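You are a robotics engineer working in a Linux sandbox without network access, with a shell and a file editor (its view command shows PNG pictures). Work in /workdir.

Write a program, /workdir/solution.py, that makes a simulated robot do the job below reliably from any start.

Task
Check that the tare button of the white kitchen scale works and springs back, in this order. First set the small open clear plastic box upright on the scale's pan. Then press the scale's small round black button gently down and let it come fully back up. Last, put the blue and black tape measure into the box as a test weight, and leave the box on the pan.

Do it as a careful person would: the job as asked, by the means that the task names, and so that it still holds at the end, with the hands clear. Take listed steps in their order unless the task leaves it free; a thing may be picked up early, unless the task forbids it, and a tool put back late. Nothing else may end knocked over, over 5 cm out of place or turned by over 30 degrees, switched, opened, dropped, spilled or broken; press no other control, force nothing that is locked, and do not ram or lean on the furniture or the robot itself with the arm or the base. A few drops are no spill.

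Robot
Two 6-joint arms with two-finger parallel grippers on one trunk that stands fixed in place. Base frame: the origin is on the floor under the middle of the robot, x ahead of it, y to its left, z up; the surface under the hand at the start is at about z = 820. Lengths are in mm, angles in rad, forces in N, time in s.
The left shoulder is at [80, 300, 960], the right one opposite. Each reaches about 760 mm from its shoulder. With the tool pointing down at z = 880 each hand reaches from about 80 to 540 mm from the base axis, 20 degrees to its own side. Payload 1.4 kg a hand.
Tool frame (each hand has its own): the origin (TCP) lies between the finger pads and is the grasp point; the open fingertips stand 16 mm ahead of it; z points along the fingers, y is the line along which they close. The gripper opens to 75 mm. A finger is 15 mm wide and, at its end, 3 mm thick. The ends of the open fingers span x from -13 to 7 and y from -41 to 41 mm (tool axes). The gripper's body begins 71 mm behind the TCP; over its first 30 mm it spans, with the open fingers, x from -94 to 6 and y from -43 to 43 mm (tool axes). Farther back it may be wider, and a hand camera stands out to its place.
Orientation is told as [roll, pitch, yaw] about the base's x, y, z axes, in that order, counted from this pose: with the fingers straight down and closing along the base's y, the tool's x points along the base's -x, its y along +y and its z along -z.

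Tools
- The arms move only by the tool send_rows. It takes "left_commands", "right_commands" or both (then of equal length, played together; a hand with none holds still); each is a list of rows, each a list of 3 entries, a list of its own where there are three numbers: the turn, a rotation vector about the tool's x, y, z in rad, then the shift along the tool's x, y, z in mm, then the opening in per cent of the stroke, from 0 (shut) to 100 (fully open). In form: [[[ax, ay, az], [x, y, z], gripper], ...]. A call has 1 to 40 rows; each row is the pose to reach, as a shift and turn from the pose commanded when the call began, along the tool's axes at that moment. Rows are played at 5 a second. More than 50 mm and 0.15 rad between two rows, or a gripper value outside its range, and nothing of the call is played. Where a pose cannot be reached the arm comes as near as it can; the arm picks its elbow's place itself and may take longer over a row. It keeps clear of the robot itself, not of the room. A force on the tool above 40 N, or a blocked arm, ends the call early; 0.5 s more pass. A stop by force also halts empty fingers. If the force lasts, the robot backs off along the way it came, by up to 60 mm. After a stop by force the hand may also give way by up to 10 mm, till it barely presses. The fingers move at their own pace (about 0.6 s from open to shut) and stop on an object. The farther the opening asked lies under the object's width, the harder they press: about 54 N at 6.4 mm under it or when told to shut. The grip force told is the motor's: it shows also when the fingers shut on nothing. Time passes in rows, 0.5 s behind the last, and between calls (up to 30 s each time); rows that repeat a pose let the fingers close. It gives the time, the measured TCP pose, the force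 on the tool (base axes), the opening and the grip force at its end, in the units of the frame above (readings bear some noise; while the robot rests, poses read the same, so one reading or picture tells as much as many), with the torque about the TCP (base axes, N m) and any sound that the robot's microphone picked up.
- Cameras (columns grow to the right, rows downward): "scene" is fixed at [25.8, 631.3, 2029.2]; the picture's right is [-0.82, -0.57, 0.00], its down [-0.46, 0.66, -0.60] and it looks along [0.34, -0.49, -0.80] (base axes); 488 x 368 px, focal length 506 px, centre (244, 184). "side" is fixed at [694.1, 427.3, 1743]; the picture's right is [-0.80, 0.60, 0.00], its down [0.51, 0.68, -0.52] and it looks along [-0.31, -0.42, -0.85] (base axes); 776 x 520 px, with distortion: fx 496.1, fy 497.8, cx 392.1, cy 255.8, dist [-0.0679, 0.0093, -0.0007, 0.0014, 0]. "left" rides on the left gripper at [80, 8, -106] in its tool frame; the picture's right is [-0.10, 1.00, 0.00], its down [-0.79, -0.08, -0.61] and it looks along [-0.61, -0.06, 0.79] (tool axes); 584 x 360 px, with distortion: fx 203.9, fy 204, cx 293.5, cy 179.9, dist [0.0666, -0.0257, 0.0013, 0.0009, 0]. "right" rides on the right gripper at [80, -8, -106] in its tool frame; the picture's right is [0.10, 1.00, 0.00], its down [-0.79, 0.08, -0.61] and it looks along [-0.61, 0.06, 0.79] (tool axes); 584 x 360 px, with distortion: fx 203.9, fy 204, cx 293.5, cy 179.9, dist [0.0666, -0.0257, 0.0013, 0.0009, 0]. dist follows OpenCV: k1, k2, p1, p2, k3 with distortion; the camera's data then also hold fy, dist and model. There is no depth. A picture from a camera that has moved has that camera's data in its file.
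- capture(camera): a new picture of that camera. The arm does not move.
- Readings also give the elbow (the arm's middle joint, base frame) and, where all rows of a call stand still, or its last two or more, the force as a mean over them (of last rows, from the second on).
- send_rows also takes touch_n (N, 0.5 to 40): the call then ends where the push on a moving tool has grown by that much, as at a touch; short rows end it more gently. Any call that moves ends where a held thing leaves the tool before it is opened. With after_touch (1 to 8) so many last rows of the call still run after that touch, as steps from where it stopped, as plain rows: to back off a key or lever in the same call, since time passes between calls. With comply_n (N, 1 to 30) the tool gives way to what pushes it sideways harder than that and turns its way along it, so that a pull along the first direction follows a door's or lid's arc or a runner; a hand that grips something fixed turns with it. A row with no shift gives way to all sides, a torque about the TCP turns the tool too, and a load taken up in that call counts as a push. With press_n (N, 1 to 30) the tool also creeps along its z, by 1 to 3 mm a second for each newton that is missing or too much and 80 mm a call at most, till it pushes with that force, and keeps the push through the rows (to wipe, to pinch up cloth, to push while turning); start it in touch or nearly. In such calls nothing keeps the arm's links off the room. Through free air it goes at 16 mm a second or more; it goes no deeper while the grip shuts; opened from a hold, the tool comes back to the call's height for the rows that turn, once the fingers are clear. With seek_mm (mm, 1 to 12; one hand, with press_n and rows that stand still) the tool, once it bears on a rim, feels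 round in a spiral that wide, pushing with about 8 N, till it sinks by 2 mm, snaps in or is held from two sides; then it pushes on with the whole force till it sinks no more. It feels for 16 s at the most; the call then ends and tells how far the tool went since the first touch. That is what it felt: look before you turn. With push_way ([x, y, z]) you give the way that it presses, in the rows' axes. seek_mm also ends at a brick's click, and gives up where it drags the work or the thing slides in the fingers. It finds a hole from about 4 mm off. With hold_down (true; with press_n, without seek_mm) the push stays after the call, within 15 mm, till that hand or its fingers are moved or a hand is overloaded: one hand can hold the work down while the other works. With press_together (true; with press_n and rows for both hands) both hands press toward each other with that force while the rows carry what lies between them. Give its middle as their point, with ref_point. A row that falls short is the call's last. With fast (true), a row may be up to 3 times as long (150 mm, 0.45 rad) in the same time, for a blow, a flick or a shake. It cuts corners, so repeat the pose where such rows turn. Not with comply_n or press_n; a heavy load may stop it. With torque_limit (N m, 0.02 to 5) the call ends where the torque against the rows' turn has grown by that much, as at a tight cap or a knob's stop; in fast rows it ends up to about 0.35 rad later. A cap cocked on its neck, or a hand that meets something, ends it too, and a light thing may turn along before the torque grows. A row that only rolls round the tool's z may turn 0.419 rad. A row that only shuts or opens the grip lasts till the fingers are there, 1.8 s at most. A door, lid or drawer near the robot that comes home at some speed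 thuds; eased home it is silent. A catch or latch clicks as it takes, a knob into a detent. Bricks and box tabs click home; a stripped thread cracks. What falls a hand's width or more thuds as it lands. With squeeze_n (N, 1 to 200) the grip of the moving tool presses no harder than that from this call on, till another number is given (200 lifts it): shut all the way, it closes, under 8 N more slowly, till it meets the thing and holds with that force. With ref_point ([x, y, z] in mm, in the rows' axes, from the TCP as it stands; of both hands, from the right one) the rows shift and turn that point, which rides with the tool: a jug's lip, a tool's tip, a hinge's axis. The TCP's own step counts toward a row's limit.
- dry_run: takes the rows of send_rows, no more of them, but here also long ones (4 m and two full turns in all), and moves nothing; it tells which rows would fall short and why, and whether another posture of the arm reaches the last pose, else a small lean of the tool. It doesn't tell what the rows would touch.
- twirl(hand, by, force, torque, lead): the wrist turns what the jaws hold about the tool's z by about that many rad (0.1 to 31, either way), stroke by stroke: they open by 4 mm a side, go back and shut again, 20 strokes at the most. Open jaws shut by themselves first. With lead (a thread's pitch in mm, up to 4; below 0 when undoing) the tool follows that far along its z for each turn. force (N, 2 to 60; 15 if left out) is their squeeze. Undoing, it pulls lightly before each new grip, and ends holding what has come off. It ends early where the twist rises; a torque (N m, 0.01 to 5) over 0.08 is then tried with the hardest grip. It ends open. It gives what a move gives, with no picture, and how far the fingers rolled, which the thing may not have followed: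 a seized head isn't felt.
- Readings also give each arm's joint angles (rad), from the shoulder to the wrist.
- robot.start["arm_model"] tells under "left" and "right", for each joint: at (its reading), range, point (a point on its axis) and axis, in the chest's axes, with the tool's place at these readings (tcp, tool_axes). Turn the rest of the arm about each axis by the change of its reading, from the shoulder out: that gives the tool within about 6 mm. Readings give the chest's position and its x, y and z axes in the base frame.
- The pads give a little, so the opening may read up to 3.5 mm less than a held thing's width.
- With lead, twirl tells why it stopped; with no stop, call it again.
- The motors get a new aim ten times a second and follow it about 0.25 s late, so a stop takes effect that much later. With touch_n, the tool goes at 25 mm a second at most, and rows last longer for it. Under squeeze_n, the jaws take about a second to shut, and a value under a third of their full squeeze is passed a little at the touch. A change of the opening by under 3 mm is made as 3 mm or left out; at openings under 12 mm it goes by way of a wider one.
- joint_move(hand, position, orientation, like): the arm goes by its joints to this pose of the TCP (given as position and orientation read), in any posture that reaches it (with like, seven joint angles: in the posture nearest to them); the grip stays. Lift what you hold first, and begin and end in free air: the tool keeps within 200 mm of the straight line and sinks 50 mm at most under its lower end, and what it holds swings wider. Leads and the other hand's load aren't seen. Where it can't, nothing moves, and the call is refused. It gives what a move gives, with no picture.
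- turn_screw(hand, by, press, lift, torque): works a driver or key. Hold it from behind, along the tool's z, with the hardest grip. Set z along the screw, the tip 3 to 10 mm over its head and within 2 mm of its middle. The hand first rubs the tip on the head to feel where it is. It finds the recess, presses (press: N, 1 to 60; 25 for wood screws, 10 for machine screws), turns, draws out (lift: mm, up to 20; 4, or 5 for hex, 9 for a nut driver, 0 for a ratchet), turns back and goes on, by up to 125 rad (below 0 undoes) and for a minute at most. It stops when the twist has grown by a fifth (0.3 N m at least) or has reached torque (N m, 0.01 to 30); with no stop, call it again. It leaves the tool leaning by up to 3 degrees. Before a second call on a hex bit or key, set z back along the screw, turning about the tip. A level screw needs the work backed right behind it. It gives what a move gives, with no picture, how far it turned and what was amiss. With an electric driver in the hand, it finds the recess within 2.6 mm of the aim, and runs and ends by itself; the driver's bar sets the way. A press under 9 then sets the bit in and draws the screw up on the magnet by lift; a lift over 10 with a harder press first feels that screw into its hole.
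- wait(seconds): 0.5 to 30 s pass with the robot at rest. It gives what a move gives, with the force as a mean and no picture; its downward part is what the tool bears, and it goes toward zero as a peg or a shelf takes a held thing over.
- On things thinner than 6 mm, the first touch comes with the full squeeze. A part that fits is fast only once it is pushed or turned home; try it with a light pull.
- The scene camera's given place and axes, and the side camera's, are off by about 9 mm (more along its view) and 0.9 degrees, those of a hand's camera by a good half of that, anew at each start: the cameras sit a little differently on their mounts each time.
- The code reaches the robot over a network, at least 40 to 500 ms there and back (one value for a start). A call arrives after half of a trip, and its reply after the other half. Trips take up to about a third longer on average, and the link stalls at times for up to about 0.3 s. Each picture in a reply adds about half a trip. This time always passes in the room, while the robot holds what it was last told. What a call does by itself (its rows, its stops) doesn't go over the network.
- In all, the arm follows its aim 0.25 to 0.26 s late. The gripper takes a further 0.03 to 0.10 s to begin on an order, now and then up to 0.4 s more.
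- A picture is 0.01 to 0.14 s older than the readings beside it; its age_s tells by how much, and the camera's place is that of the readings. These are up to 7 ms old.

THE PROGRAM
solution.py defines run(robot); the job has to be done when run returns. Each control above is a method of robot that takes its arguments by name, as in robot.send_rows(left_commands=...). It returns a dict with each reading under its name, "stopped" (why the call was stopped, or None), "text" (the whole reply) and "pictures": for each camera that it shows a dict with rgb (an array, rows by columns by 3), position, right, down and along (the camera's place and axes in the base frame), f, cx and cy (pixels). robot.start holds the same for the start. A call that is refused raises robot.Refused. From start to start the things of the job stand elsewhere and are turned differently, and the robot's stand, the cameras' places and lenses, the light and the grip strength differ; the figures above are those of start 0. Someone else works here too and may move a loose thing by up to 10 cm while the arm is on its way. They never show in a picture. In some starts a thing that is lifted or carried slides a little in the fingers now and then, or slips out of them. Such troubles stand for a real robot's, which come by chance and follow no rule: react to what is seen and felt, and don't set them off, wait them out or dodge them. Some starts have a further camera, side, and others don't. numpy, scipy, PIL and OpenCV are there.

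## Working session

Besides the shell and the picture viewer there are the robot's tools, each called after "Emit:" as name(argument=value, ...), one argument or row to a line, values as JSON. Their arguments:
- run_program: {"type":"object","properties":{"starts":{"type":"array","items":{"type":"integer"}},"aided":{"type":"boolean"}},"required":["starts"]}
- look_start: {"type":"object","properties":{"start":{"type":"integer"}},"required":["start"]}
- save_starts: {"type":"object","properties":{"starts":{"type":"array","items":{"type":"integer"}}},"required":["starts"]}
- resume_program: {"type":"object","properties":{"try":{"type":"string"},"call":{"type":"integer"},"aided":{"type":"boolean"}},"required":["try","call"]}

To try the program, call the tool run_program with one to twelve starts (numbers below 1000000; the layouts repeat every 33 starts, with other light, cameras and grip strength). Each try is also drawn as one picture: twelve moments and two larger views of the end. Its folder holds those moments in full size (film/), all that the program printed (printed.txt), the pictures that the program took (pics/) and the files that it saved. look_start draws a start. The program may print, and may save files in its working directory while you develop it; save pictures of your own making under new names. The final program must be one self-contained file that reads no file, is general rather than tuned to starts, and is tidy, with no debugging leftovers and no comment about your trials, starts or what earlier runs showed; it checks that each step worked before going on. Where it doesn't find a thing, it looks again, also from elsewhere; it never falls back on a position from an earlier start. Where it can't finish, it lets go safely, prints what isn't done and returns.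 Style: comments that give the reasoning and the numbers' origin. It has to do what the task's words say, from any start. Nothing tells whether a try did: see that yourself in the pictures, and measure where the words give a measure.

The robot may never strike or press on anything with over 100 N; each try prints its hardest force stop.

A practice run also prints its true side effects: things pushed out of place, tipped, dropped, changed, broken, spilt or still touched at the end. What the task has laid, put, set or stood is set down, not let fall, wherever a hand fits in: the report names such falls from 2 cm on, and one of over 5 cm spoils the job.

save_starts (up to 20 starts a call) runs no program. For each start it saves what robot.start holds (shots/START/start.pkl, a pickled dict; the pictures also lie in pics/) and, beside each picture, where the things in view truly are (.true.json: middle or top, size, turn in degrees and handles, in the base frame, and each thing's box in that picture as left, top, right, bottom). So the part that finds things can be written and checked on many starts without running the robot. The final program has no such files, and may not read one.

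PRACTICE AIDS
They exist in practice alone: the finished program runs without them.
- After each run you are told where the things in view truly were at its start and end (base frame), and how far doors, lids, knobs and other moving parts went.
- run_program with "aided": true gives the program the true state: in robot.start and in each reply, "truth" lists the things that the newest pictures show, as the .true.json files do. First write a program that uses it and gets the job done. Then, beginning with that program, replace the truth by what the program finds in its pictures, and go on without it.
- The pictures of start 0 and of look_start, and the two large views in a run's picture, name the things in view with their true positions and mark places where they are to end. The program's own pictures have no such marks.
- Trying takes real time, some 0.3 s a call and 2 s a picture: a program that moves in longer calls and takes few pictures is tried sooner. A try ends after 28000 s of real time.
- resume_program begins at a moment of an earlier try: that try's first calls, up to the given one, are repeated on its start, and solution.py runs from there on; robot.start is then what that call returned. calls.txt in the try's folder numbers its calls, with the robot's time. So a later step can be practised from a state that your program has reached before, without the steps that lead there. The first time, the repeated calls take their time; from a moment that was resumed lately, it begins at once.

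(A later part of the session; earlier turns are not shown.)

```bash
cd /workdir/dev; cat parts/10_base.py parts/20_shapes.py parts/30_scale.py
```

```text
import collections
import itertools

import cv2
import numpy as np
from scipy.optimize import least_squares
from scipy.spatial.transform import Rotation

HANDS = ("left", "right")
TABLE = 820.0                      # height of the work top, from the task
STROKE = 75.0                      # opening of a gripper at 100 per cent
UP = np.array([0.0, 0.0, 1.0])
DOWN = np.diag([-1.0, 1.0, -1.0])  # tool axes at roll = pitch = yaw = 0
deg = np.radians


class Setback(Exception):
    """This attempt at a step has failed; the text says how."""


class GiveUp(Exception):
    """The job cannot be finished; the text says why."""


# ---------------------------------------------------------------- poses
# A pose is a 4 x 4 matrix in mm. Most helpers take whole arrays of them, so
# that thousands of candidates can be judged at once.

def turn(axis, angle):
    """Turn about axis 0, 1 or 2."""
    angle = np.asarray(angle, float)
    i, j = (axis + 1) % 3, (axis + 2) % 3
    T = np.tile(np.eye(4), angle.shape + (1, 1))
    T[..., i, i] = T[..., j, j] = np.cos(angle)
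    T[..., j, i] = np.sin(angle)
    T[..., i, j] = -np.sin(angle)
    return T


def shift(x, y, z):
    p = np.stack(np.broadcast_arrays(x, y, z), -1)
    T = np.tile(np.eye(4), p.shape[:-1] + (1, 1))
    T[..., :3, 3] = p
    return T


def pose(R, p):
    T = np.eye(4)
    T[:3, :3], T[:3, 3] = R, p
    return T


def nudge(x):
    """Pose of six numbers: a shift, then a rotation vector."""
    return pose(Rotation.from_rotvec(x[3:]).as_matrix(), x[:3])


def six(T):
    """Inverse of nudge."""
    return np.concatenate([T[..., :3, 3], Rotation.from_matrix(T[..., :3, :3]).as_rotvec()], -1)


def inv(T):
    return np.linalg.inv(T)


def apply(T, points):
    return points @ np.swapaxes(T[..., :3, :3], -1, -2) + T[..., None, :3, 3]


def placed(x, y, z, yaw):
    return shift(x, y, z) @ turn(2, yaw)


def yaw_of(T):
    return np.arctan2(T[..., 1, 0], T[..., 0, 0])


def lean_of(T):
    """Angle between a pose's z axis and the vertical."""
    return np.arccos(np.clip(T[..., 2, 2], -1, 1))


def apart(A, B):
    return np.linalg.norm(A[..., :3, 3] - B[..., :3, 3], axis=-1)


def wrap(angle, period=2 * np.pi):
    return (angle + period / 2) % period - period / 2


def pointing(tilt, side=0.0):
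    """Tool turned from straight down: tips ahead (+x) by tilt, then sideways."""
    return turn(0, side) @ turn(1, -np.asarray(tilt)) @ pose(DOWN, 0)


def grid(*axes):
    """Every combination of the given values, as one flat array for each axis."""
    return [a.ravel() for a in np.meshgrid(*axes, indexing="ij")]


def between(A, B, share):
    """Poses on the straight way from A to B."""
    step = six(inv(A) @ B)
    return np.array([A @ nudge(step * s) for s in share])


# ---------------------------------------------------------------- arms
# Link lengths and joint ranges are those of robot.start["arm_model"], brought
# to the upright zero posture. The left arm mirrors the right one.

SIDE = {"left": -1, "right": 1}
UPPER_ARM, FOREARM, FOREARM_BEND = 264.0, np.hypot(245, 60), np.arctan2(60, 245)
WRIST_LINK = 74.0
WRIST_TO_TCP = np.array([44.0, 0.0, 166.3])
JOINT_LOW = np.array([-2.58, -1.53, 0.04, -1.53, 0.04, -2.05])
JOINT_HIGH = np.array([3.01, 2.05, 3.05, 1.53, 3.10, 2.05])


def shoulder(hand):
    """Where the arm's upright first axis passes the shoulder's height."""
    return np.array([60.0, -300.0 * SIDE[hand], 960.0])


def chain(hand, q):
    """Frames of shoulder, elbow, forearm's end, wrist and tool at joint angles q."""
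    s = SIDE[hand]
    top = shift(*shoulder(hand)) @ turn(2, s * q[..., 0]) @ shift(20.0, 0, 0)
    elbow = top @ turn(1, q[..., 1]) @ shift(0, 0, UPPER_ARM)
    fore = elbow @ turn(1, q[..., 2]) @ shift(-60.0, 0, 245.0)
    wrist = fore @ turn(1, q[..., 3]) @ shift(0, 0, WRIST_LINK)
    tool = wrist @ turn(0, s * (q[..., 4] - np.pi / 2)) @ turn(2, s * q[..., 5]) @ shift(*WRIST_TO_TCP)
    return top, elbow, fore, wrist, tool


def forward(hand, q):
    return chain(hand, q)[-1]


def inverse(hand, T):
    """Joint angles (elbow up) for tool poses. Beyond reach the elbow comes out straight."""
    s = SIDE[hand]
    wrist = T[..., :3, 3] - T[..., :3, :3] @ WRIST_TO_TCP - shoulder(hand)
    swing = np.arctan2(wrist[..., 1], wrist[..., 0])
    M = turn(2, -swing) @ T
    pitch = np.arctan2(M[..., 0, 2], M[..., 2, 2]) % (2 * np.pi)
    out = np.hypot(wrist[..., 0], wrist[..., 1]) - 20 - WRIST_LINK * np.sin(pitch)
    up = wrist[..., 2] - WRIST_LINK * np.cos(pitch)
    bend = np.arccos(np.clip((out ** 2 + up ** 2 - UPPER_ARM ** 2 - FOREARM ** 2)
                             / (2 * UPPER_ARM * FOREARM), -1, 1))
    q2 = np.arctan2(out, up) - np.arctan2(FOREARM * np.sin(bend), UPPER_ARM + FOREARM * np.cos(bend))
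    q3 = bend + FOREARM_BEND
    return np.stack([s * swing, q2, q3, pitch - q2 - q3,
                     np.pi / 2 - s * np.arcsin(np.clip(M[..., 1, 2], -1, 1)),
                     s * np.arctan2(M[..., 1, 0], M[..., 1, 1])], -1)


def joint_room(q):
    """Least angle left to a joint's end or to a stretched elbow; below 0 is out of reach."""
    room = np.minimum(q - JOINT_LOW, JOINT_HIGH - q).min(-1)
    return np.minimum(room, q[..., 2] - FOREARM_BEND - 0.2)


def read_pose(reply, hand):
    R = Rotation.from_euler("xyz", reply[hand + "_orientation"]).as_matrix() @ DOWN
    return pose(R, reply[hand + "_position"])


# ---------------------------------------------------------------- shapes
# Each thing has its own frame, with the origin under its middle on the surface
# that it stands on and x along its long side.

def outline(a, b, radius, step):
    """Points and outward normals round a rounded rectangle of half sides a and b."""
    points, normals = [], []
    for k, corner in enumerate([(1, 1), (-1, 1), (-1, -1), (1, -1)]):
        count = int(radius * np.pi / 2 / step + 0.5)
        for share in (np.arange(count) + 0.5) / max(count, 1):
            n = np.array([np.cos((k + share) * np.pi / 2), np.sin((k + share) * np.pi / 2)])
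            points.append(np.multiply(corner, [a - radius, b - radius]) + radius * n)
            normals.append(n)
        n = np.array([(0, 1), (-1, 0), (0, -1), (1, 0)][k], float)
        half = (a, b)[k % 2] - radius
        count = int(2 * half / step + 0.5)
        for share in (np.arange(count) + 0.5) / max(count, 1):
            points.append(n * [a, b] + np.array([-n[1], n[0]]) * half * (2 * share - 1))
            normals.append(n)
    return np.array(points), np.array(normals)


def ring(a, b, radius, z, step, middle=(0, 0)):
    """A level outline as rows of point and outward normal."""
    points, normals = outline(a, b, radius, step)
    return np.c_[points + middle, np.full(len(points), z), normals, np.zeros(len(points))]


def tubes(centres, along, radius, out, span):
    """Short pieces of a rounded edge, once for each side that can stand out in a picture.

    The surface is there within the angle span of the direction out.
    """
    out = out / np.linalg.norm(out, axis=-1, keepdims=True)
    columns = [*np.transpose(centres), *np.transpose(along), radius, *np.transpose(out), np.cos(span)]
    rows = np.column_stack(np.broadcast_arrays(*columns))
    return np.vstack([rows, rows * [1, 1, 1, -1, -1, -1, 1, 1, 1, 1, 1]])


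def block(xs, ys, zs):
    return np.array(list(itertools.product(xs, ys, zs)), float)


# A finger is a wedge: its edge on the camera's side is straight, the other
# slants by 42 degrees. Rows: tool z, from x, to x, thickness. The end is as
# the task gives it; the rest is measured from the hand cameras' pictures.
FINGER = [(16, -6, 7, 3), (8, -13, 7, 5), (0, -20, 7, 8), (-10, -29, 7, 12), (-20, -38, 7, 15),
          (-31, -48, 7, 19), (-42, -58, 7, 22), (-60, -90, 8, 23), (-71, -90, 8, 23)]
BODY = block((-94, -60, -25, 8), (-45, 0, 45), (-58, -101))
WRIST = block((-76, -12), (-32, 32), (-101, -150, -200))
STALK = np.vstack([block((15, 45), (-10, 10), (-105, -120)), block((70, 102), (-22, 22), (-98, -130))])


def finger(sign, opening):
    return np.array([(x, sign * (opening / 2 + y), z) for z, x0, x1, thick in FINGER
                     for x in (x0, (x0 + x1) / 2, x1) for y in (0, thick)], float)


def hand_points(opening):
    return np.vstack([finger(1, opening), finger(-1, opening), BODY, WRIST, STALK])


def arm_parts(hand, q, opening):
    """The arm as convex clouds in the base frame; the first three are what its own camera sees."""
    frames = chain(hand, q)
    parts = [apply(frames[-1], p) for p in (finger(1, opening), finger(-1, opening), BODY, WRIST, STALK)]
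    # The links are some 80 mm thick; the wrist's motor stands out 110 mm ahead.
    link = np.vstack([45 * np.eye(3), -45 * np.eye(3), block((-26, 26), (-26, 26), (-26, 26))])
    parts += [np.vstack([apply(a, link), apply(b, link)]) for a, b in zip(frames[:3], frames[1:4])]
    return parts + [apply(frames[3], block((-110, 0), (-35, 35), (-45, 35)))]


# ---------------------------------------------------------------- pictures

class View:
    """A picture with its camera's pose T (x right, y down, z along the view)."""

    def __init__(self, name, picture):
        self.name = name
        self.rgb = np.asarray(picture["rgb"])
        self.grey = cv2.cvtColor(self.rgb, cv2.COLOR_RGB2GRAY).astype(np.float32)
        axes = np.array([picture["right"], picture["down"], picture["along"]], float).T
        self.given = self.T = pose(Rotation.from_matrix(axes).as_matrix(), picture["position"])
        self.focal = (picture["f"], picture.get("fy") or picture["f"])
        self.centre = (picture["cx"], picture["cy"])
        self.dist = np.zeros(5) if picture.get("dist") is None else np.array(picture["dist"], float)
        self.free = np.ones_like(self.grey)
        self.joints = self.opening = None
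        self.cache = {}

    def pixels(self, local):
        """Pixels of points given in the camera's frame; those behind it land far outside."""
        z = np.maximum(local[..., 2], 1e-3)
        x, y = local[..., 0] / z, local[..., 1] / z
        k1, k2, p1, p2, k3 = self.dist
        r2 = np.minimum(x * x + y * y, 3.5)  # beyond the picture's corner the polynomial folds back
        radial = 1 + r2 * (k1 + r2 * (k2 + r2 * k3))
        u = x * radial + 2 * p1 * x * y + p2 * (r2 + 2 * np.minimum(x * x, r2))
        v = y * radial + 2 * p2 * x * y + p1 * (r2 + 2 * np.minimum(y * y, r2))
        return np.clip(np.stack([u, v], -1) * self.focal + self.centre, -5000, 5000)

    def project(self, points):
        return self.pixels(apply(inv(self.T), points))

    def cover(self, parts, margin):
        """Mask of the convex clouds' outlines, grown by margin pixels."""
        mask = np.zeros(self.grey.shape, np.uint8)
        for part in parts:
            local = apply(inv(self.T), part)
            local = local[local[:, 2] > 15]
            if len(local) > 2:
                cv2.fillConvexPoly(mask, cv2.convexHull(self.pixels(local).round().astype(np.int32)), 1)
        return cv2.dilate(mask, cv2.getStructuringElement(cv2.MORPH_ELLIPSE, (2 * margin + 1,) * 2))

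    def hide(self, parts, margin):
        """Marks what the clouds cover, and the picture's border, as telling nothing."""
        self.free = 1 - self.cover(parts, margin).astype(np.float32)
        self.free[:2] = self.free[-2:] = self.free[:, :2] = self.free[:, -2:] = 0
        self.cache.clear()

    def slope(self, blur):
        """Gradient of the grey picture per pixel, and 0 where the robot is in the way."""
        if blur not in self.cache:
            soft = cv2.GaussianBlur(self.grey, (0, 0), blur)
            self.cache[blur] = np.dstack([cv2.Sobel(soft, -1, *d) / 8 * self.free for d in ((1, 0), (0, 1))])
        return self.cache[blur]

    def edges(self, to_camera, model):
        """Pixels and outward unit normals in the picture of a ring model's rows."""
        points, out = model[:, :3], model[:, 3:6]
        at = self.pixels(apply(to_camera, points))
        along = self.pixels(apply(to_camera, points + np.cross(UP, out))) - at
        normal = along[..., ::-1] * [1, -1] / (np.linalg.norm(along, axis=-1, keepdims=True) + 1e-9)
        outward = self.pixels(apply(to_camera, points + out)) - at
        return at, normal * np.sign((outward * normal).sum(-1, keepdims=True))

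    def contour(self, T, model):
        """Pixels, outward normals and weights of the outline of a tube model at poses T."""
        to_camera = inv(self.T) @ T
        centre, along, radius, out, least = np.split(model, [3, 6, 7, 10], axis=1)
        across = np.cross(along, centre - inv(to_camera)[..., None, :3, 3])
        size = np.linalg.norm(across, axis=-1, keepdims=True) + 1e-9
        across /= size
        near = radius * np.linalg.norm(along, axis=-1, keepdims=True) / size  # radius over distance
        points = centre + across * radius / np.sqrt(np.maximum(1 - near ** 2, 0.3))
        at = self.pixels(apply(to_camera, points))
        run = 10 * (self.pixels(apply(to_camera, points + along / 10)) - at)
        length = np.linalg.norm(run, axis=-1) + 1e-9
        weight = np.clip(1 + 10 * ((across * out).sum(-1) - least[:, 0]), 0, 1) * np.sqrt(np.minimum(length, 30))
        return at, run[..., ::-1] * [1, -1] / length[..., None], weight / (weight.sum(-1, keepdims=True) + 1e-9)


def sample(image, at):
    """Interpolated values at pixels of any shape; 0 outside the picture."""
    flat = at.reshape(-1, 2).astype(np.float32)
    rows = np.zeros((-(-len(flat) // 512) * 512, 2), np.float32)  # OpenCV wants a map with short sides
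    rows[:len(flat)] = flat
    values = cv2.remap(image, rows.reshape(-1, 512, 2), None, cv2.INTER_LINEAR, borderValue=0)
    return values.reshape((-1,) + image.shape[2:])[:len(flat)].reshape(at.shape[:-1] + image.shape[2:])


def sweep(views, model, respond, area, step, yaws, base=TABLE):
    """The best standing poses of a ring model within area (x0, x1, y0, y1).

    respond(view, pixels, normals) tells how well an edge of the model's kind is
    seen there. It is worked out once for each height and direction on a level
    grid, so that every pose costs only a sum of shifted copies.
    """
    pad = int(np.linalg.norm(model[:, :2], axis=1).max() / step) + 2
    xs = np.arange(area[0] - pad * step, area[1] + pad * step, step)
    ys = np.arange(area[2] - pad * step, area[3] + pad * step, step)
    X, Y = np.meshgrid(xs, ys, indexing="ij")
    ways = 24
    layers = {z: np.zeros((ways,) + X.shape, np.float32) for z in set(model[:, 2])}
    for view, (z, layer) in itertools.product(views, layers.items()):
        points = np.dstack([X, Y, np.full_like(X, base + z)])
        at = view.project(points)
        du, dv = (view.project(points + d) - at for d in np.eye(3)[:2])
        for k in range(ways):
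            along = dv * np.cos(2 * np.pi * k / ways) - du * np.sin(2 * np.pi * k / ways)
            normal = along[..., ::-1] * [-1, 1] / (np.linalg.norm(along, axis=-1, keepdims=True) + 1e-9)
            layer[k] += cv2.dilate(respond(view, at, normal).astype(np.float32), np.ones((2, 2)))
    nx, ny = len(xs) - 2 * pad, len(ys) - 2 * pad
    score = np.zeros((len(yaws), nx, ny), np.float32)
    for total, yaw in zip(score, yaws):
        cells = np.ceil(apply(turn(2, yaw), model[:, :3])[:, :2] / step).astype(int) + pad
        way = np.round((np.arctan2(model[:, 4], model[:, 3]) + yaw) * ways / 2 / np.pi).astype(int) % ways
        for (i, j), k, z in zip(cells, way, model[:, 2]):
            total += layers[z][k, i:i + nx, j:j + ny]
    best, found = score.max(0), []
    for _ in range(5):
        i, j = np.unravel_index(best.argmax(), best.shape)
        found.append(placed(xs[i + pad], ys[j + pad], base, yaws[score[:, i, j].argmax()]))
        best[max(i - 4, 0):i + 5, max(j - 4, 0):j + 5] = -np.inf
    return found


def climb(score, T, spread, rounds=10, tries=160):
    """The best pose near T, which is thought to be off by about spread in its six numbers.

    Each round draws its tries like the best eighth of the round before, so the
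    search follows the narrow valleys that a single picture leaves.
    """
    rng = np.random.default_rng(0)
    spread = np.array(spread, float)
    share = np.log((tries // 8 + 0.5) / np.arange(1, tries // 8 + 1))
    share /= share.sum()
    mean, best, scatter = np.zeros(6), np.zeros(6), 1.4 * np.eye(6)
    for _ in range(rounds):
        x = np.vstack([mean, best, rng.multivariate_normal(mean, scatter, tries)])
        moves = shift(*(x * spread)[:, :3].T)
        moves[:, :3, :3] = Rotation.from_rotvec((x * spread)[:, 3:]).as_matrix()
        elite = x[np.argsort(0.01 * (x ** 2 * (spread > 0)).sum(1) - score(T @ moves))[:len(share)]]
        scatter = 0.8 * ((elite - mean).T * share) @ (elite - mean) + 0.1 * scatter
        mean, best = share @ elite, elite[0]
    return T @ nudge(best * spread)


# ---------------------------------------------------------------- the scale
# Measured from level views of the scale: a white top of 220 x 170 with a
# bevelled edge, the display and the 18 mm button at its near (-x) end, and the
# pan, 140 x 146, behind them.

SCALE_HALF = (110.0, 85.0, 21.0)
PAN = np.array([18.0, 0.0, 18.0])
BUTTON = np.array([-86.0, -55.0, 21.0])  # middle of its top
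DISPLAY = np.array([-86.0, 0.0, 18.0])
SCALE_RIM = ring(*SCALE_HALF, 16.8, 6)
BUTTON_RIM = ring(8.7, 8.7, 8.7, 19.7, 4, BUTTON[:2])
DISPLAY_RIM = ring(12, 30, 0, DISPLAY[2], 5, DISPLAY[:2])
WORK_AREA = (330, 830, -600, 600)  # what the hands can get at on the top


def scale_edges(eye):
    """Edges of the scale seen from eye; their normals point to the brighter side."""
    top, button = SCALE_RIM.copy(), BUTTON_RIM.copy()
    # On the sides that face the camera, the outline is the foot of the white
    # side band, and the foot of the button.
    for rim, foot in ((top, 13.5), (button, 18.0)):
        rim[((eye - rim[:, :3]) * rim[:, 3:]).sum(1) > 0, 2] = foot
    top[:, 3:] *= -1
    return np.vstack([top, button, DISPLAY_RIM])


def brighter(view, at, normal, blur=1.5):
    """How clearly the picture gets brighter along the normal, up to 1."""
    slope = sample(view.slope(blur), at)
    across = (slope * normal).sum(-1)
    along = np.abs((slope * normal[..., ::-1] * [1, -1]).sum(-1))
    return np.clip((across - along) / 4, -0.3, 1)


def fit_to_scale(view, camera, window=8):
    """Fits the camera's pose in the scale's frame to the scale's edges, from a guess.

    Gives the pose, its covariance and the share of all edge points that agree,
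    or None if the scale is not there.
    """
    soft, guess = cv2.GaussianBlur(view.grey, (0, 0), 0.7), camera
    for reach in [w for w in (12, 8, 5, 3, 2, 2) if w <= window]:
        model = scale_edges(camera[:3, 3])
        at, normal = view.edges(inv(camera), model)
        offsets = np.arange(-reach - 0.5, reach + 0.6, 0.25)
        line = at[:, None] + offsets[:, None] * normal[:, None]
        profile = sample(soft, line)
        rise = (profile[:, 4:] - profile[:, :-4]) * (sample(view.free, line[:, 2:-2]) > 0.99)
        peak = rise.argmax(1)
        ok = (rise.max(1) > 3) & (peak > 0) & (peak < rise.shape[1] - 1) & (sample(view.free, at) > 0.99)
        if ok.sum() < 40:
            return None
        seen, normal, points = (at + offsets[2:-2][peak, None] * normal)[ok], normal[ok], model[ok, :3]

        def misfit(x):
            now = camera @ nudge(x)
            return np.r_[((view.pixels(apply(inv(now), points)) - seen) * normal).sum(1),
                         six(inv(guess) @ now) / [40, 40, 40, 0.1, 0.1, 0.1]]

        result = least_squares(misfit, np.zeros(6), loss="cauchy", f_scale=max(0.4, reach / 4),
                               x_scale=[1, 1, 1, 0.003, 0.003, 0.003], max_nfev=12)
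        camera = camera @ nudge(result.x)
    agree = np.zeros(len(model), bool)
    agree[ok] = np.abs(result.fun[:-6]) < 0.8
    visible = sample(view.free, at) > 0.99
    marks = np.arange(len(model)) >= len(SCALE_RIM)
    # Any white oblong has the outline; button and display tell that it is the scale, and which way round.
    if agree.sum() < 0.7 * visible.sum() or agree[marks].sum() < max(10, 0.4 * visible[marks].sum()):
        return None
    return camera, np.linalg.inv(result.jac.T @ result.jac) * 0.3 ** 2, agree.mean()


def best_fit(fits):
    return max((f for f in fits if f), key=lambda f: f[2], default=None)


def search_scale(view, area=WORK_AREA):
    """The fit of a camera to the scale, wherever that stands."""
    model = scale_edges(np.array([0, 0, 1000]))[::2]
    model[:, 2] = 17
    guesses = sweep([view], model, brighter, area, 4, deg(np.arange(0, 360, 5)))
    return best_fit(fit_to_scale(view, inv(S) @ view.T, 5) for S in guesses[:3])


def match_scale(view, scale, doubt):
    """The fit of a camera to the scale, when the camera's direction may be off by doubt."""
    camera = inv(scale) @ view.T
    steps = np.linspace(-doubt, doubt, 2 * int(doubt / deg(0.6)) + 1)
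    a, b, c = grid(steps, steps, np.array([-0.5, 0, 0.5]) * doubt)
    cameras = camera @ turn(0, a) @ turn(1, b) @ turn(2, c)
    score = brighter(view, *view.edges(inv(cameras), scale_edges(camera[:3, 3])[::2]), blur=2.5).sum(1)
    fits = []
    for _ in range(3):
        k = score.argmax()
        fits.append(fit_to_scale(view, cameras[k], 12))
        score[np.hypot(a - a[k], b - b[k]) < deg(1.5)] = -np.inf
    return best_fit(fits)


def standing_scale(view, fit):
    """The scale's pose on the top by one fit, which tells its direction better than its distance."""
    seen, eye = view.T @ inv(fit[0]), view.T[:3, 3]
    ray = seen[:3, 3] - eye
    return placed(*(eye + ray * (TABLE - eye[2]) / ray[2]), yaw_of(seen))


def shows_zero(view, camera):
    """Whether the display has one digit only: "0 g" is 30 mm wide, and each further digit adds 11."""
    across = np.arange(-27, 27, 0.5)
    strip = block(DISPLAY[0] + np.arange(-3, 4), across, DISPLAY[2:]).reshape(7, -1, 3)
    grey = sample(view.grey, view.pixels(apply(inv(camera), strip))).min(0)
    ink = across[grey < (grey.min() + np.percentile(grey, 80)) / 2]
    return len(ink) > 0 and 22 < np.ptp(ink) < 36


# ---------------------------------------------------------------- calibration
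# The hands truly lie some degrees from where they are read. One offset for each
# joint and a shift of the hand's camera on its mount explain that to about a
# millimetre, so these are fitted to pictures of the scale, whose shape is known.

JOINT_DOUBT = deg([1.2, 1.5, 1.5, 2.0, 2.5, 3.0])
HAND_CAMERA_DOUBT = np.array([5, 5, 9, *deg([0.4] * 3)])    # the task's figures
FIXED_CAMERA_DOUBT = np.array([9, 9, 15, *deg([0.8] * 3)])
PLAY = np.array([1.2, 1.2, 1.2, *deg([0.25] * 3)])          # backlash: differs from pose to pose


class Calibration:
    def __init__(self, nominal):
        """nominal: each camera's given pose, in its tool's frame if it rides on a hand."""
        self.nominal = nominal
        self.error = {name: np.zeros(12 if name in HANDS else 6) for name in nominal}
        self.scales = []  # one pose for each place at which the scale has stood
        self.fits = []

    def offsets(self, hand):
        return self.error[hand][6:]

    def mount(self, name):
        return self.nominal[name] @ nudge(self.error[name][:6])

    def camera(self, view):
        if view.name not in HANDS:
            return self.mount(view.name)
        return forward(view.name, view.joints + self.offsets(view.name)) @ self.mount(view.name)

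    def views(self, name):
        return [view for view, *_ in self.fits if view.name == name]

    def add(self, view, fit, moved=False):
        camera, covariance, _ = fit
        if view.name in HANDS:
            covariance = covariance + np.diag(PLAY ** 2)
        if moved or not self.scales:
            self.scales.append(view.T @ inv(camera))
        self.fits.append((view, len(self.scales) - 1, inv(camera), inv(np.linalg.cholesky(covariance))))
        self.solve()

    def solve(self):
        names = list(self.error)
        doubt = np.concatenate([np.r_[HAND_CAMERA_DOUBT, JOINT_DOUBT] if n in HANDS else FIXED_CAMERA_DOUBT
                                for n in names])
        cuts = np.cumsum([len(self.error[n]) for n in names])[:-1]

        def misfit(x):
            errors, places = x[:len(doubt)], x[len(doubt):].reshape(-1, 3)
            self.error = dict(zip(names, np.split(errors * doubt, cuts)))
            self.scales = [placed(a, b, TABLE, yaw / 100) for a, b, yaw in places]
            return np.concatenate([weight @ six(back @ inv(self.scales[k]) @ self.camera(view))
                                   for view, k, back, weight in self.fits] + [errors])

        start = np.concatenate([np.concatenate(list(self.error.values())) / doubt]
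                               + [[*S[:2, 3], 100 * yaw_of(S)] for S in self.scales])
        misfit(least_squares(misfit, start, loss="soft_l1", f_scale=2.5, max_nfev=25).x)
```

```bash
cd /workdir/dev; cat parts/40_things.py parts/45_seeing.py
```

```text
# ---------------------------------------------------------------- box and tape measure
# Measured from level views. The box is 162 x 90 x 61 over its rim and tapers to
# a floor of 136 x 68. The tape measure is a D, 69 long and 67 high, and 35
# thick over the blue disc on each face.

BOX_HEIGHT = 61.0
BOX_FLOOR = 4.0
BOX_TOP, BOX_FOOT = np.array([78.5, 42.5, 20.0]), np.array([68.0, 34.0, 14.0])  # half sides, corner radius
TAPE_RADIUS, TAPE_HALF = 34.0, 17.5
TAPE_HUB = np.array([0.0, 0.0, 33.0])


def box_wall(z):
    """Half sides and corner radius of the wall at a height."""
    share = np.clip(np.asarray(z) / BOX_HEIGHT, 0, 1)
    return [foot + (top - foot) * share for foot, top in zip(BOX_FOOT, BOX_TOP)]


def tape_profile(count):
    angles = np.linspace(0, np.pi, count)
    arc = np.c_[np.cos(angles), np.sin(angles)] * TAPE_RADIUS + TAPE_HUB[::2]
    return np.vstack([arc, block((-TAPE_RADIUS, TAPE_RADIUS), (0, 16), [0])[:, :2]])


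POINTS = {"box": np.vstack([ring(*box_wall(z), z, 15)[:, :3] for z in (0, 20, 40, BOX_HEIGHT)]),
          "tape": np.array([(x, y, z) for x, z in tape_profile(9) for y in (-TAPE_HALF, TAPE_HALF)]),
          "scale": np.vstack([ring(*SCALE_HALF, z, 30)[:, :3] for z in (0, PAN[2])])}
MIDDLE = {"box": np.array([0, 0, BOX_HEIGHT / 2]), "tape": TAPE_HUB, "scale": PAN * [0, 0, 1]}


def middle(thing, T):
    return apply(T, MIDDLE[thing][None])[..., 0, :]


def rounded(x, y, a, b, radius):
    """Signed distance to a rounded rectangle."""
    dx, dy = np.abs(x) - a + radius, np.abs(y) - b + radius
    return np.hypot(np.maximum(dx, 0), np.maximum(dy, 0)) + np.minimum(np.maximum(dx, dy), 0) - radius


def gap(thing, T, points):
    """Signed distance from points to a thing at pose T."""
    x, y, z = np.moveaxis(apply(inv(T), points), -1, 0)
    if thing == "scale":
        beside, beyond = rounded(x, y, *SCALE_HALF), z - PAN[2]
    elif thing == "box":
        beside, beyond = np.abs(rounded(x, y, *box_wall(z))) - 2, z - BOX_HEIGHT
    else:
        beside, beyond = np.maximum(np.hypot(x, np.maximum(z - TAPE_HUB[2], 0)) - TAPE_RADIUS, -z), np.abs(y) - TAPE_HALF
    return np.hypot(np.maximum(beside, 0), np.maximum(beyond, 0)) + np.minimum(np.maximum(beside, beyond), 0)


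def clearance(points, things):
    """Least distance from each cloud of points to the table and the things."""
    gaps = [gap(thing, T, points) for thing, T in things.items()]
    return np.min(gaps + [points[..., 2] - TABLE], axis=0).min(-1)


def resting(thing, T, height):
    """The poses T, raised or lowered until the thing touches a level surface."""
    return shift(0, 0, height - apply(T, POINTS[thing])[..., 2].min(-1)) @ T


def ground(points, things):
    """Height of what a thing would rest on at these points: the table, the scale or the box's floor."""
    x, y, _ = np.moveaxis(apply(inv(things["scale"]), points), -1, 0)
    height = np.where(rounded(x, y, *SCALE_HALF) < 0, TABLE + PAN[2], TABLE)
    if "box" in things:
        x, y, _ = np.moveaxis(apply(inv(things["box"]), points), -1, 0)
        height = np.where(rounded(x, y, *BOX_TOP) < 0, things["box"][2, 3] + BOX_FLOOR, height)
    return height


def landed(thing, T, things):
    """How a thing that is lowered at pose T comes to rest: level, or leaning on the scale's edge."""
    a, b = grid(*[deg(np.arange(-18, 19, 3))] * 2)
    at = shift(*middle(thing, T))
    poses = at @ turn(0, a) @ turn(1, b) @ inv(at) @ T
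    points = apply(poses, POINTS[thing])
    rise = (ground(points, others(things, thing)) - points[..., 2]).max(-1)
    return shift(0, 0, rise.min()) @ poses[rise.argmin()]


def others(things, thing):
    return {name: T for name, T in things.items() if name != thing}


# ---------------------------------------------------------------- finding them
# Both are matched by their outlines. The clear box is brighter than the top and
# darker than the scale, so only the direction of its faint edges counts. The
# tape measure, black or blue, is darker in red than what lies behind it.

def box_outline():
    """The rim's bead, 5.6 thick, the rounded edge of the floor, and the walls' four corners."""
    rim, foot = ring(*BOX_TOP, BOX_HEIGHT - 2.8, 10), ring(*BOX_FOOT - 3, 3.5, 10)
    parts = [tubes(rim[:, :3], 10 * np.cross(UP, rim[:, 3:]), 2.8, rim[:, 3:], np.pi),
             tubes(foot[:, :3], 10 * np.cross(UP, foot[:, 3:]), 3.5, foot[:, 3:] - UP, deg(50))]
    z = np.linspace(7, 50, 6)
    a, b, radius = box_wall(z)
    for x, y in itertools.product((-1, 1), repeat=2):
        axis = np.c_[x * (a - radius), y * (b - radius), z]
        parts.append(tubes(axis, axis[1] - axis[0], radius + 0.5, np.array([x, y, -0.2]), deg(45)))
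    return np.vstack(parts)


def tape_outline():
    """The edges of both faces, rounded by 5 mm, the round top, and the foot's two ends."""
    radius, across, rows = TAPE_RADIUS - 4.5, np.array([0.0, 1.0, 0.0]), []
    for corner, side in ((radius, 1), (0.1, -1)):  # round above the hub, square below it
        edge = ring(radius, radius, corner, 0, 7)[:, [0, 2, 1, 3, 5, 4]]
        rows.append(edge[side * edge[:, 2] > 0])
    points, normals = np.split(np.vstack(rows), 2, axis=1)
    # The case is thinner at the foot's corners, away from the discs.
    half = TAPE_HALF - 5 - 0.2 * (np.linalg.norm(points, axis=1, keepdims=True) - radius)
    steps = (-10, -3.5, 3.5, 10)
    parts = [tubes(block([0], steps, TAPE_HUB[2:]), 7 * across, radius + 5, UP, deg(90))]
    for s in (-1, 1):
        parts += [tubes(TAPE_HUB + points + s * half * across, 7 * np.cross(across, normals), 5, normals + s * across, deg(45)),
                  tubes(block([s * radius], steps, [5]), 7 * across, 5, np.array([s, 0, -1]), deg(45))]
    return np.vstack(parts)


def lined_up(view, at, normal):
    """From about -1 to 1: whether the edges at these pixels lie square to the normals."""
    if "lines" not in view.cache:
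        u, v = np.moveaxis(view.slope(1.3), -1, 0)
        tensor = cv2.GaussianBlur(np.dstack([u * u - v * v, 2 * u * v, u * u + v * v]), (0, 0), 1.0)
        grain = 3 * np.percentile(tensor[..., 2][view.free > 0], 30) + 0.05
        view.cache["lines"] = tensor[..., :2] * (view.free / (strength(tensor[..., 2]) + grain))[..., None]
    lines, u, v = sample(view.cache["lines"], at), normal[..., 0], normal[..., 1]
    return lines[..., 0] * (u * u - v * v) + lines[..., 1] * 2 * u * v


def dark_inside(view, at, normal):
    """From about -1 to 1: whether red rises along the normals, by some per cent a pixel or more."""
    if "red" not in view.cache:
        red = cv2.GaussianBlur(np.log(view.rgb[..., 0] + np.float32(15)), (0, 0), 2.0)
        slope = np.dstack([cv2.Sobel(red, -1, *d) / 8 * view.free for d in ((1, 0), (0, 1))])
        view.cache["red"] = slope / np.sqrt(strength((slope ** 2).sum(-1)) + 0.02 ** 2)[..., None]
    across = (sample(view.cache["red"], at) * normal).sum(-1)
    return across * np.abs(across)


def strength(energy):
    """What an edge is measured against: mostly itself, but its surroundings too, so that its crest stands out."""
    return 0.7 * energy + 0.3 * cv2.GaussianBlur(energy, (0, 0), 4.0)


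LOOKS = {"box": (box_outline(), lined_up), "tape": (tape_outline(), dark_inside)}
CHANCE = 0.25                       # the match that clutter reaches now and then
SURE = {"box": 0.46, "tape": 0.65}  # between that and the things' own match


def agreement(thing, views, T):
    """The mean match of the outline at poses T, up to 1; drawn toward chance where little of it is in view."""
    if T.ndim == 3 and len(T) > 200:  # a few at a time, to spare memory
        return np.concatenate([agreement(thing, views, part) for part in np.array_split(T, len(T) // 100)])
    model, respond = LOOKS[thing]
    match = shown = 0
    for view in views:
        at, normal, weight = view.contour(T, model)
        match += (respond(view, at, normal) * weight).sum(-1)
        shown += (sample(view.free, at) * weight).sum(-1)
    return (match + 0.4 * CHANCE) / (shown + 0.4)


def refine(thing, views, T, spread, pivot=None):
    """The best pose near T. spread is that of the six numbers of the pivot, by default level at the thing's middle."""
    pivot = shift(*middle(thing, T)) if pivot is None else pivot
    rest = inv(pivot) @ T
    return climb(lambda P: agreement(thing, views, P @ rest), pivot, spread) @ rest


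BOX_RINGS = np.vstack([ring(*BOX_TOP + 1.5, BOX_HEIGHT - 2.5, 7), ring(*BOX_FOOT + 1.5, 2, 11)])


def box_guesses(views, area, things):
    def respond(view, at, normal):
        return lined_up(view, at, normal) - 0.4 * sample(view.free, at)

    return [T for base in (TABLE, TABLE + PAN[2])
            for T in sweep(views, BOX_RINGS, respond, area, 4, deg(np.arange(0, 180, 5)), base)[:3]]


def tape_colours(view):
    """For each pixel: dark in red, blue, and in view."""
    if "colours" not in view.cache:
        rgb = cv2.GaussianBlur(view.rgb.astype(np.float32), (0, 0), 0.8)
        # The top around the scale gives the picture's brightness and colour cast.
        at = view.project(block(np.arange(460, 760, 10), np.arange(-450, 450, 10), [TABLE]))
        top = sample(rgb, at)[sample(view.free, at) > 0.99]
        red, _, blue = np.moveaxis(rgb / (np.median(top if len(top) > 20 else rgb.reshape(-1, 3), axis=0) + 1), -1, 0)
        tint = np.clip(((blue - red) / (blue + red + 0.15) - 0.08) / 0.15, 0, 1)
        dark = np.maximum(np.clip((0.85 - red) / 0.25, 0, 1), tint)
        view.cache["colours"] = np.dstack([dark, tint, np.ones_like(dark)]) * view.free[..., None]
    return view.cache["colours"]


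LYING = turn(0, np.pi / 2) @ shift(*-TAPE_HUB)
TAPE_STANCES = resting("tape", np.concatenate([turn(2, deg(np.arange(0, 180, 15))),
                                               turn(2, deg(np.arange(0, 360, 30))) @ LYING]), 0)


def tape_guesses(views, area, things):
    """The best stance, standing and lying, at places that are dark, with some blue, and light all round."""
    x, y = grid(np.arange(area[0], area[1], 5.0), np.arange(area[2], area[3], 5.0))
    base = ground(np.c_[x, y, 0 * x], others(things, "tape"))
    circle = ring(1, 1, 1, 0, 0.75)[:, :3]
    rank = shown = 0
    for view in views:
        hubs = apply(inv(view.T), np.c_[x, y, base + 26])
        core, round_it = (sample(tape_colours(view), view.pixels(hubs[:, None] + radius * circle)) for radius in (15, 55))
        rank = rank + (core[..., 0].mean(1) + 0.3 * core[..., 1].max(1) - 0.8 * core[..., 1].mean(1) ** 2
                       - round_it[..., 0].sum(1) / (round_it[..., 2].sum(1) + 0.1)) * core[..., 2].mean(1)
        shown = shown + core[..., 2].mean(1)
    rank = rank / (shown + 0.5)
    found = []
    for _ in range(4):
        k = rank.argmax()
        near = np.hypot(x - x[k], y - y[k])
        for stances in np.split(TAPE_STANCES, 2):
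            poses = (shift(x[near < 18], y[near < 18], base[near < 18])[:, None] @ stances).reshape(-1, 4, 4)
            found.append(poses[agreement("tape", views, poses).argmax()])
        rank[near < 30] = -np.inf
    return found


GUESSES = {"box": box_guesses, "tape": tape_guesses}


def locate(thing, views, area, things):
    """Poses of a thing that rests within area (x0, x1, y0, y1), the best match first."""
    guesses = [landed(thing, T, things) for T in GUESSES[thing](views, area, things)]
    found = []
    for T in sorted(guesses, key=lambda T: -agreement(thing, views, T))[:4]:
        level = abs(T[2, :3]).max() > 0.9999
        found.append(refine(thing, views, T, [5, 5, 0, 0, 0, 0.1] if level else [7, 7, 4, 0.07, 0.07, 0.1]))
    found.sort(key=lambda T: -agreement(thing, views, T))
    for view in views:
        view.cache.clear()
    return found


def recognised(thing, views, T):
    """Whether two close pictures show the thing at pose T."""
    if thing == "tape":  # other dark things are all black or all blue
        inside = [tape_colours(view)[view.cover([apply(T, POINTS[thing])], 0) > 0] for view in views]
        _, blue, shown = np.vstack(inside).sum(0)
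        if not 0.02 * shown < blue < 0.6 * shown:
            return False
    return agreement(thing, views, T) > SURE[thing]


def shifted(thing, views, T):
    """Whether the thing matches clearly better somewhere within 110 mm than at pose T."""
    spread = [4, 4, 2.5, 0.012, 0.012, 0.05]  # what the calibration leaves
    x, y = grid(*[np.arange(-104.0, 105, 4)] * 2)
    x, y = (a[np.abs(np.hypot(x, y) - 65) < 45] for a in (x, y))
    poses = shift(x, y, 0) @ T
    rank = agreement(thing, views, poses)
    here = refine(thing, views, T, spread)
    for _ in range(3):
        k = rank.argmax()
        there = refine(thing, views, poses[k], spread)
        if apart(there, here) > 15 and agreement(thing, views, there) > agreement(thing, views, here) + 0.05:
            return True
        rank[np.hypot(x - x[k], y - y[k]) < 15] = -np.inf
    return agreement(thing, views, here) < CHANCE + 0.05


def around(T, reach):
    return T[0, 3] - reach, T[0, 3] + reach, T[1, 3] - reach, T[1, 3] + reach
```

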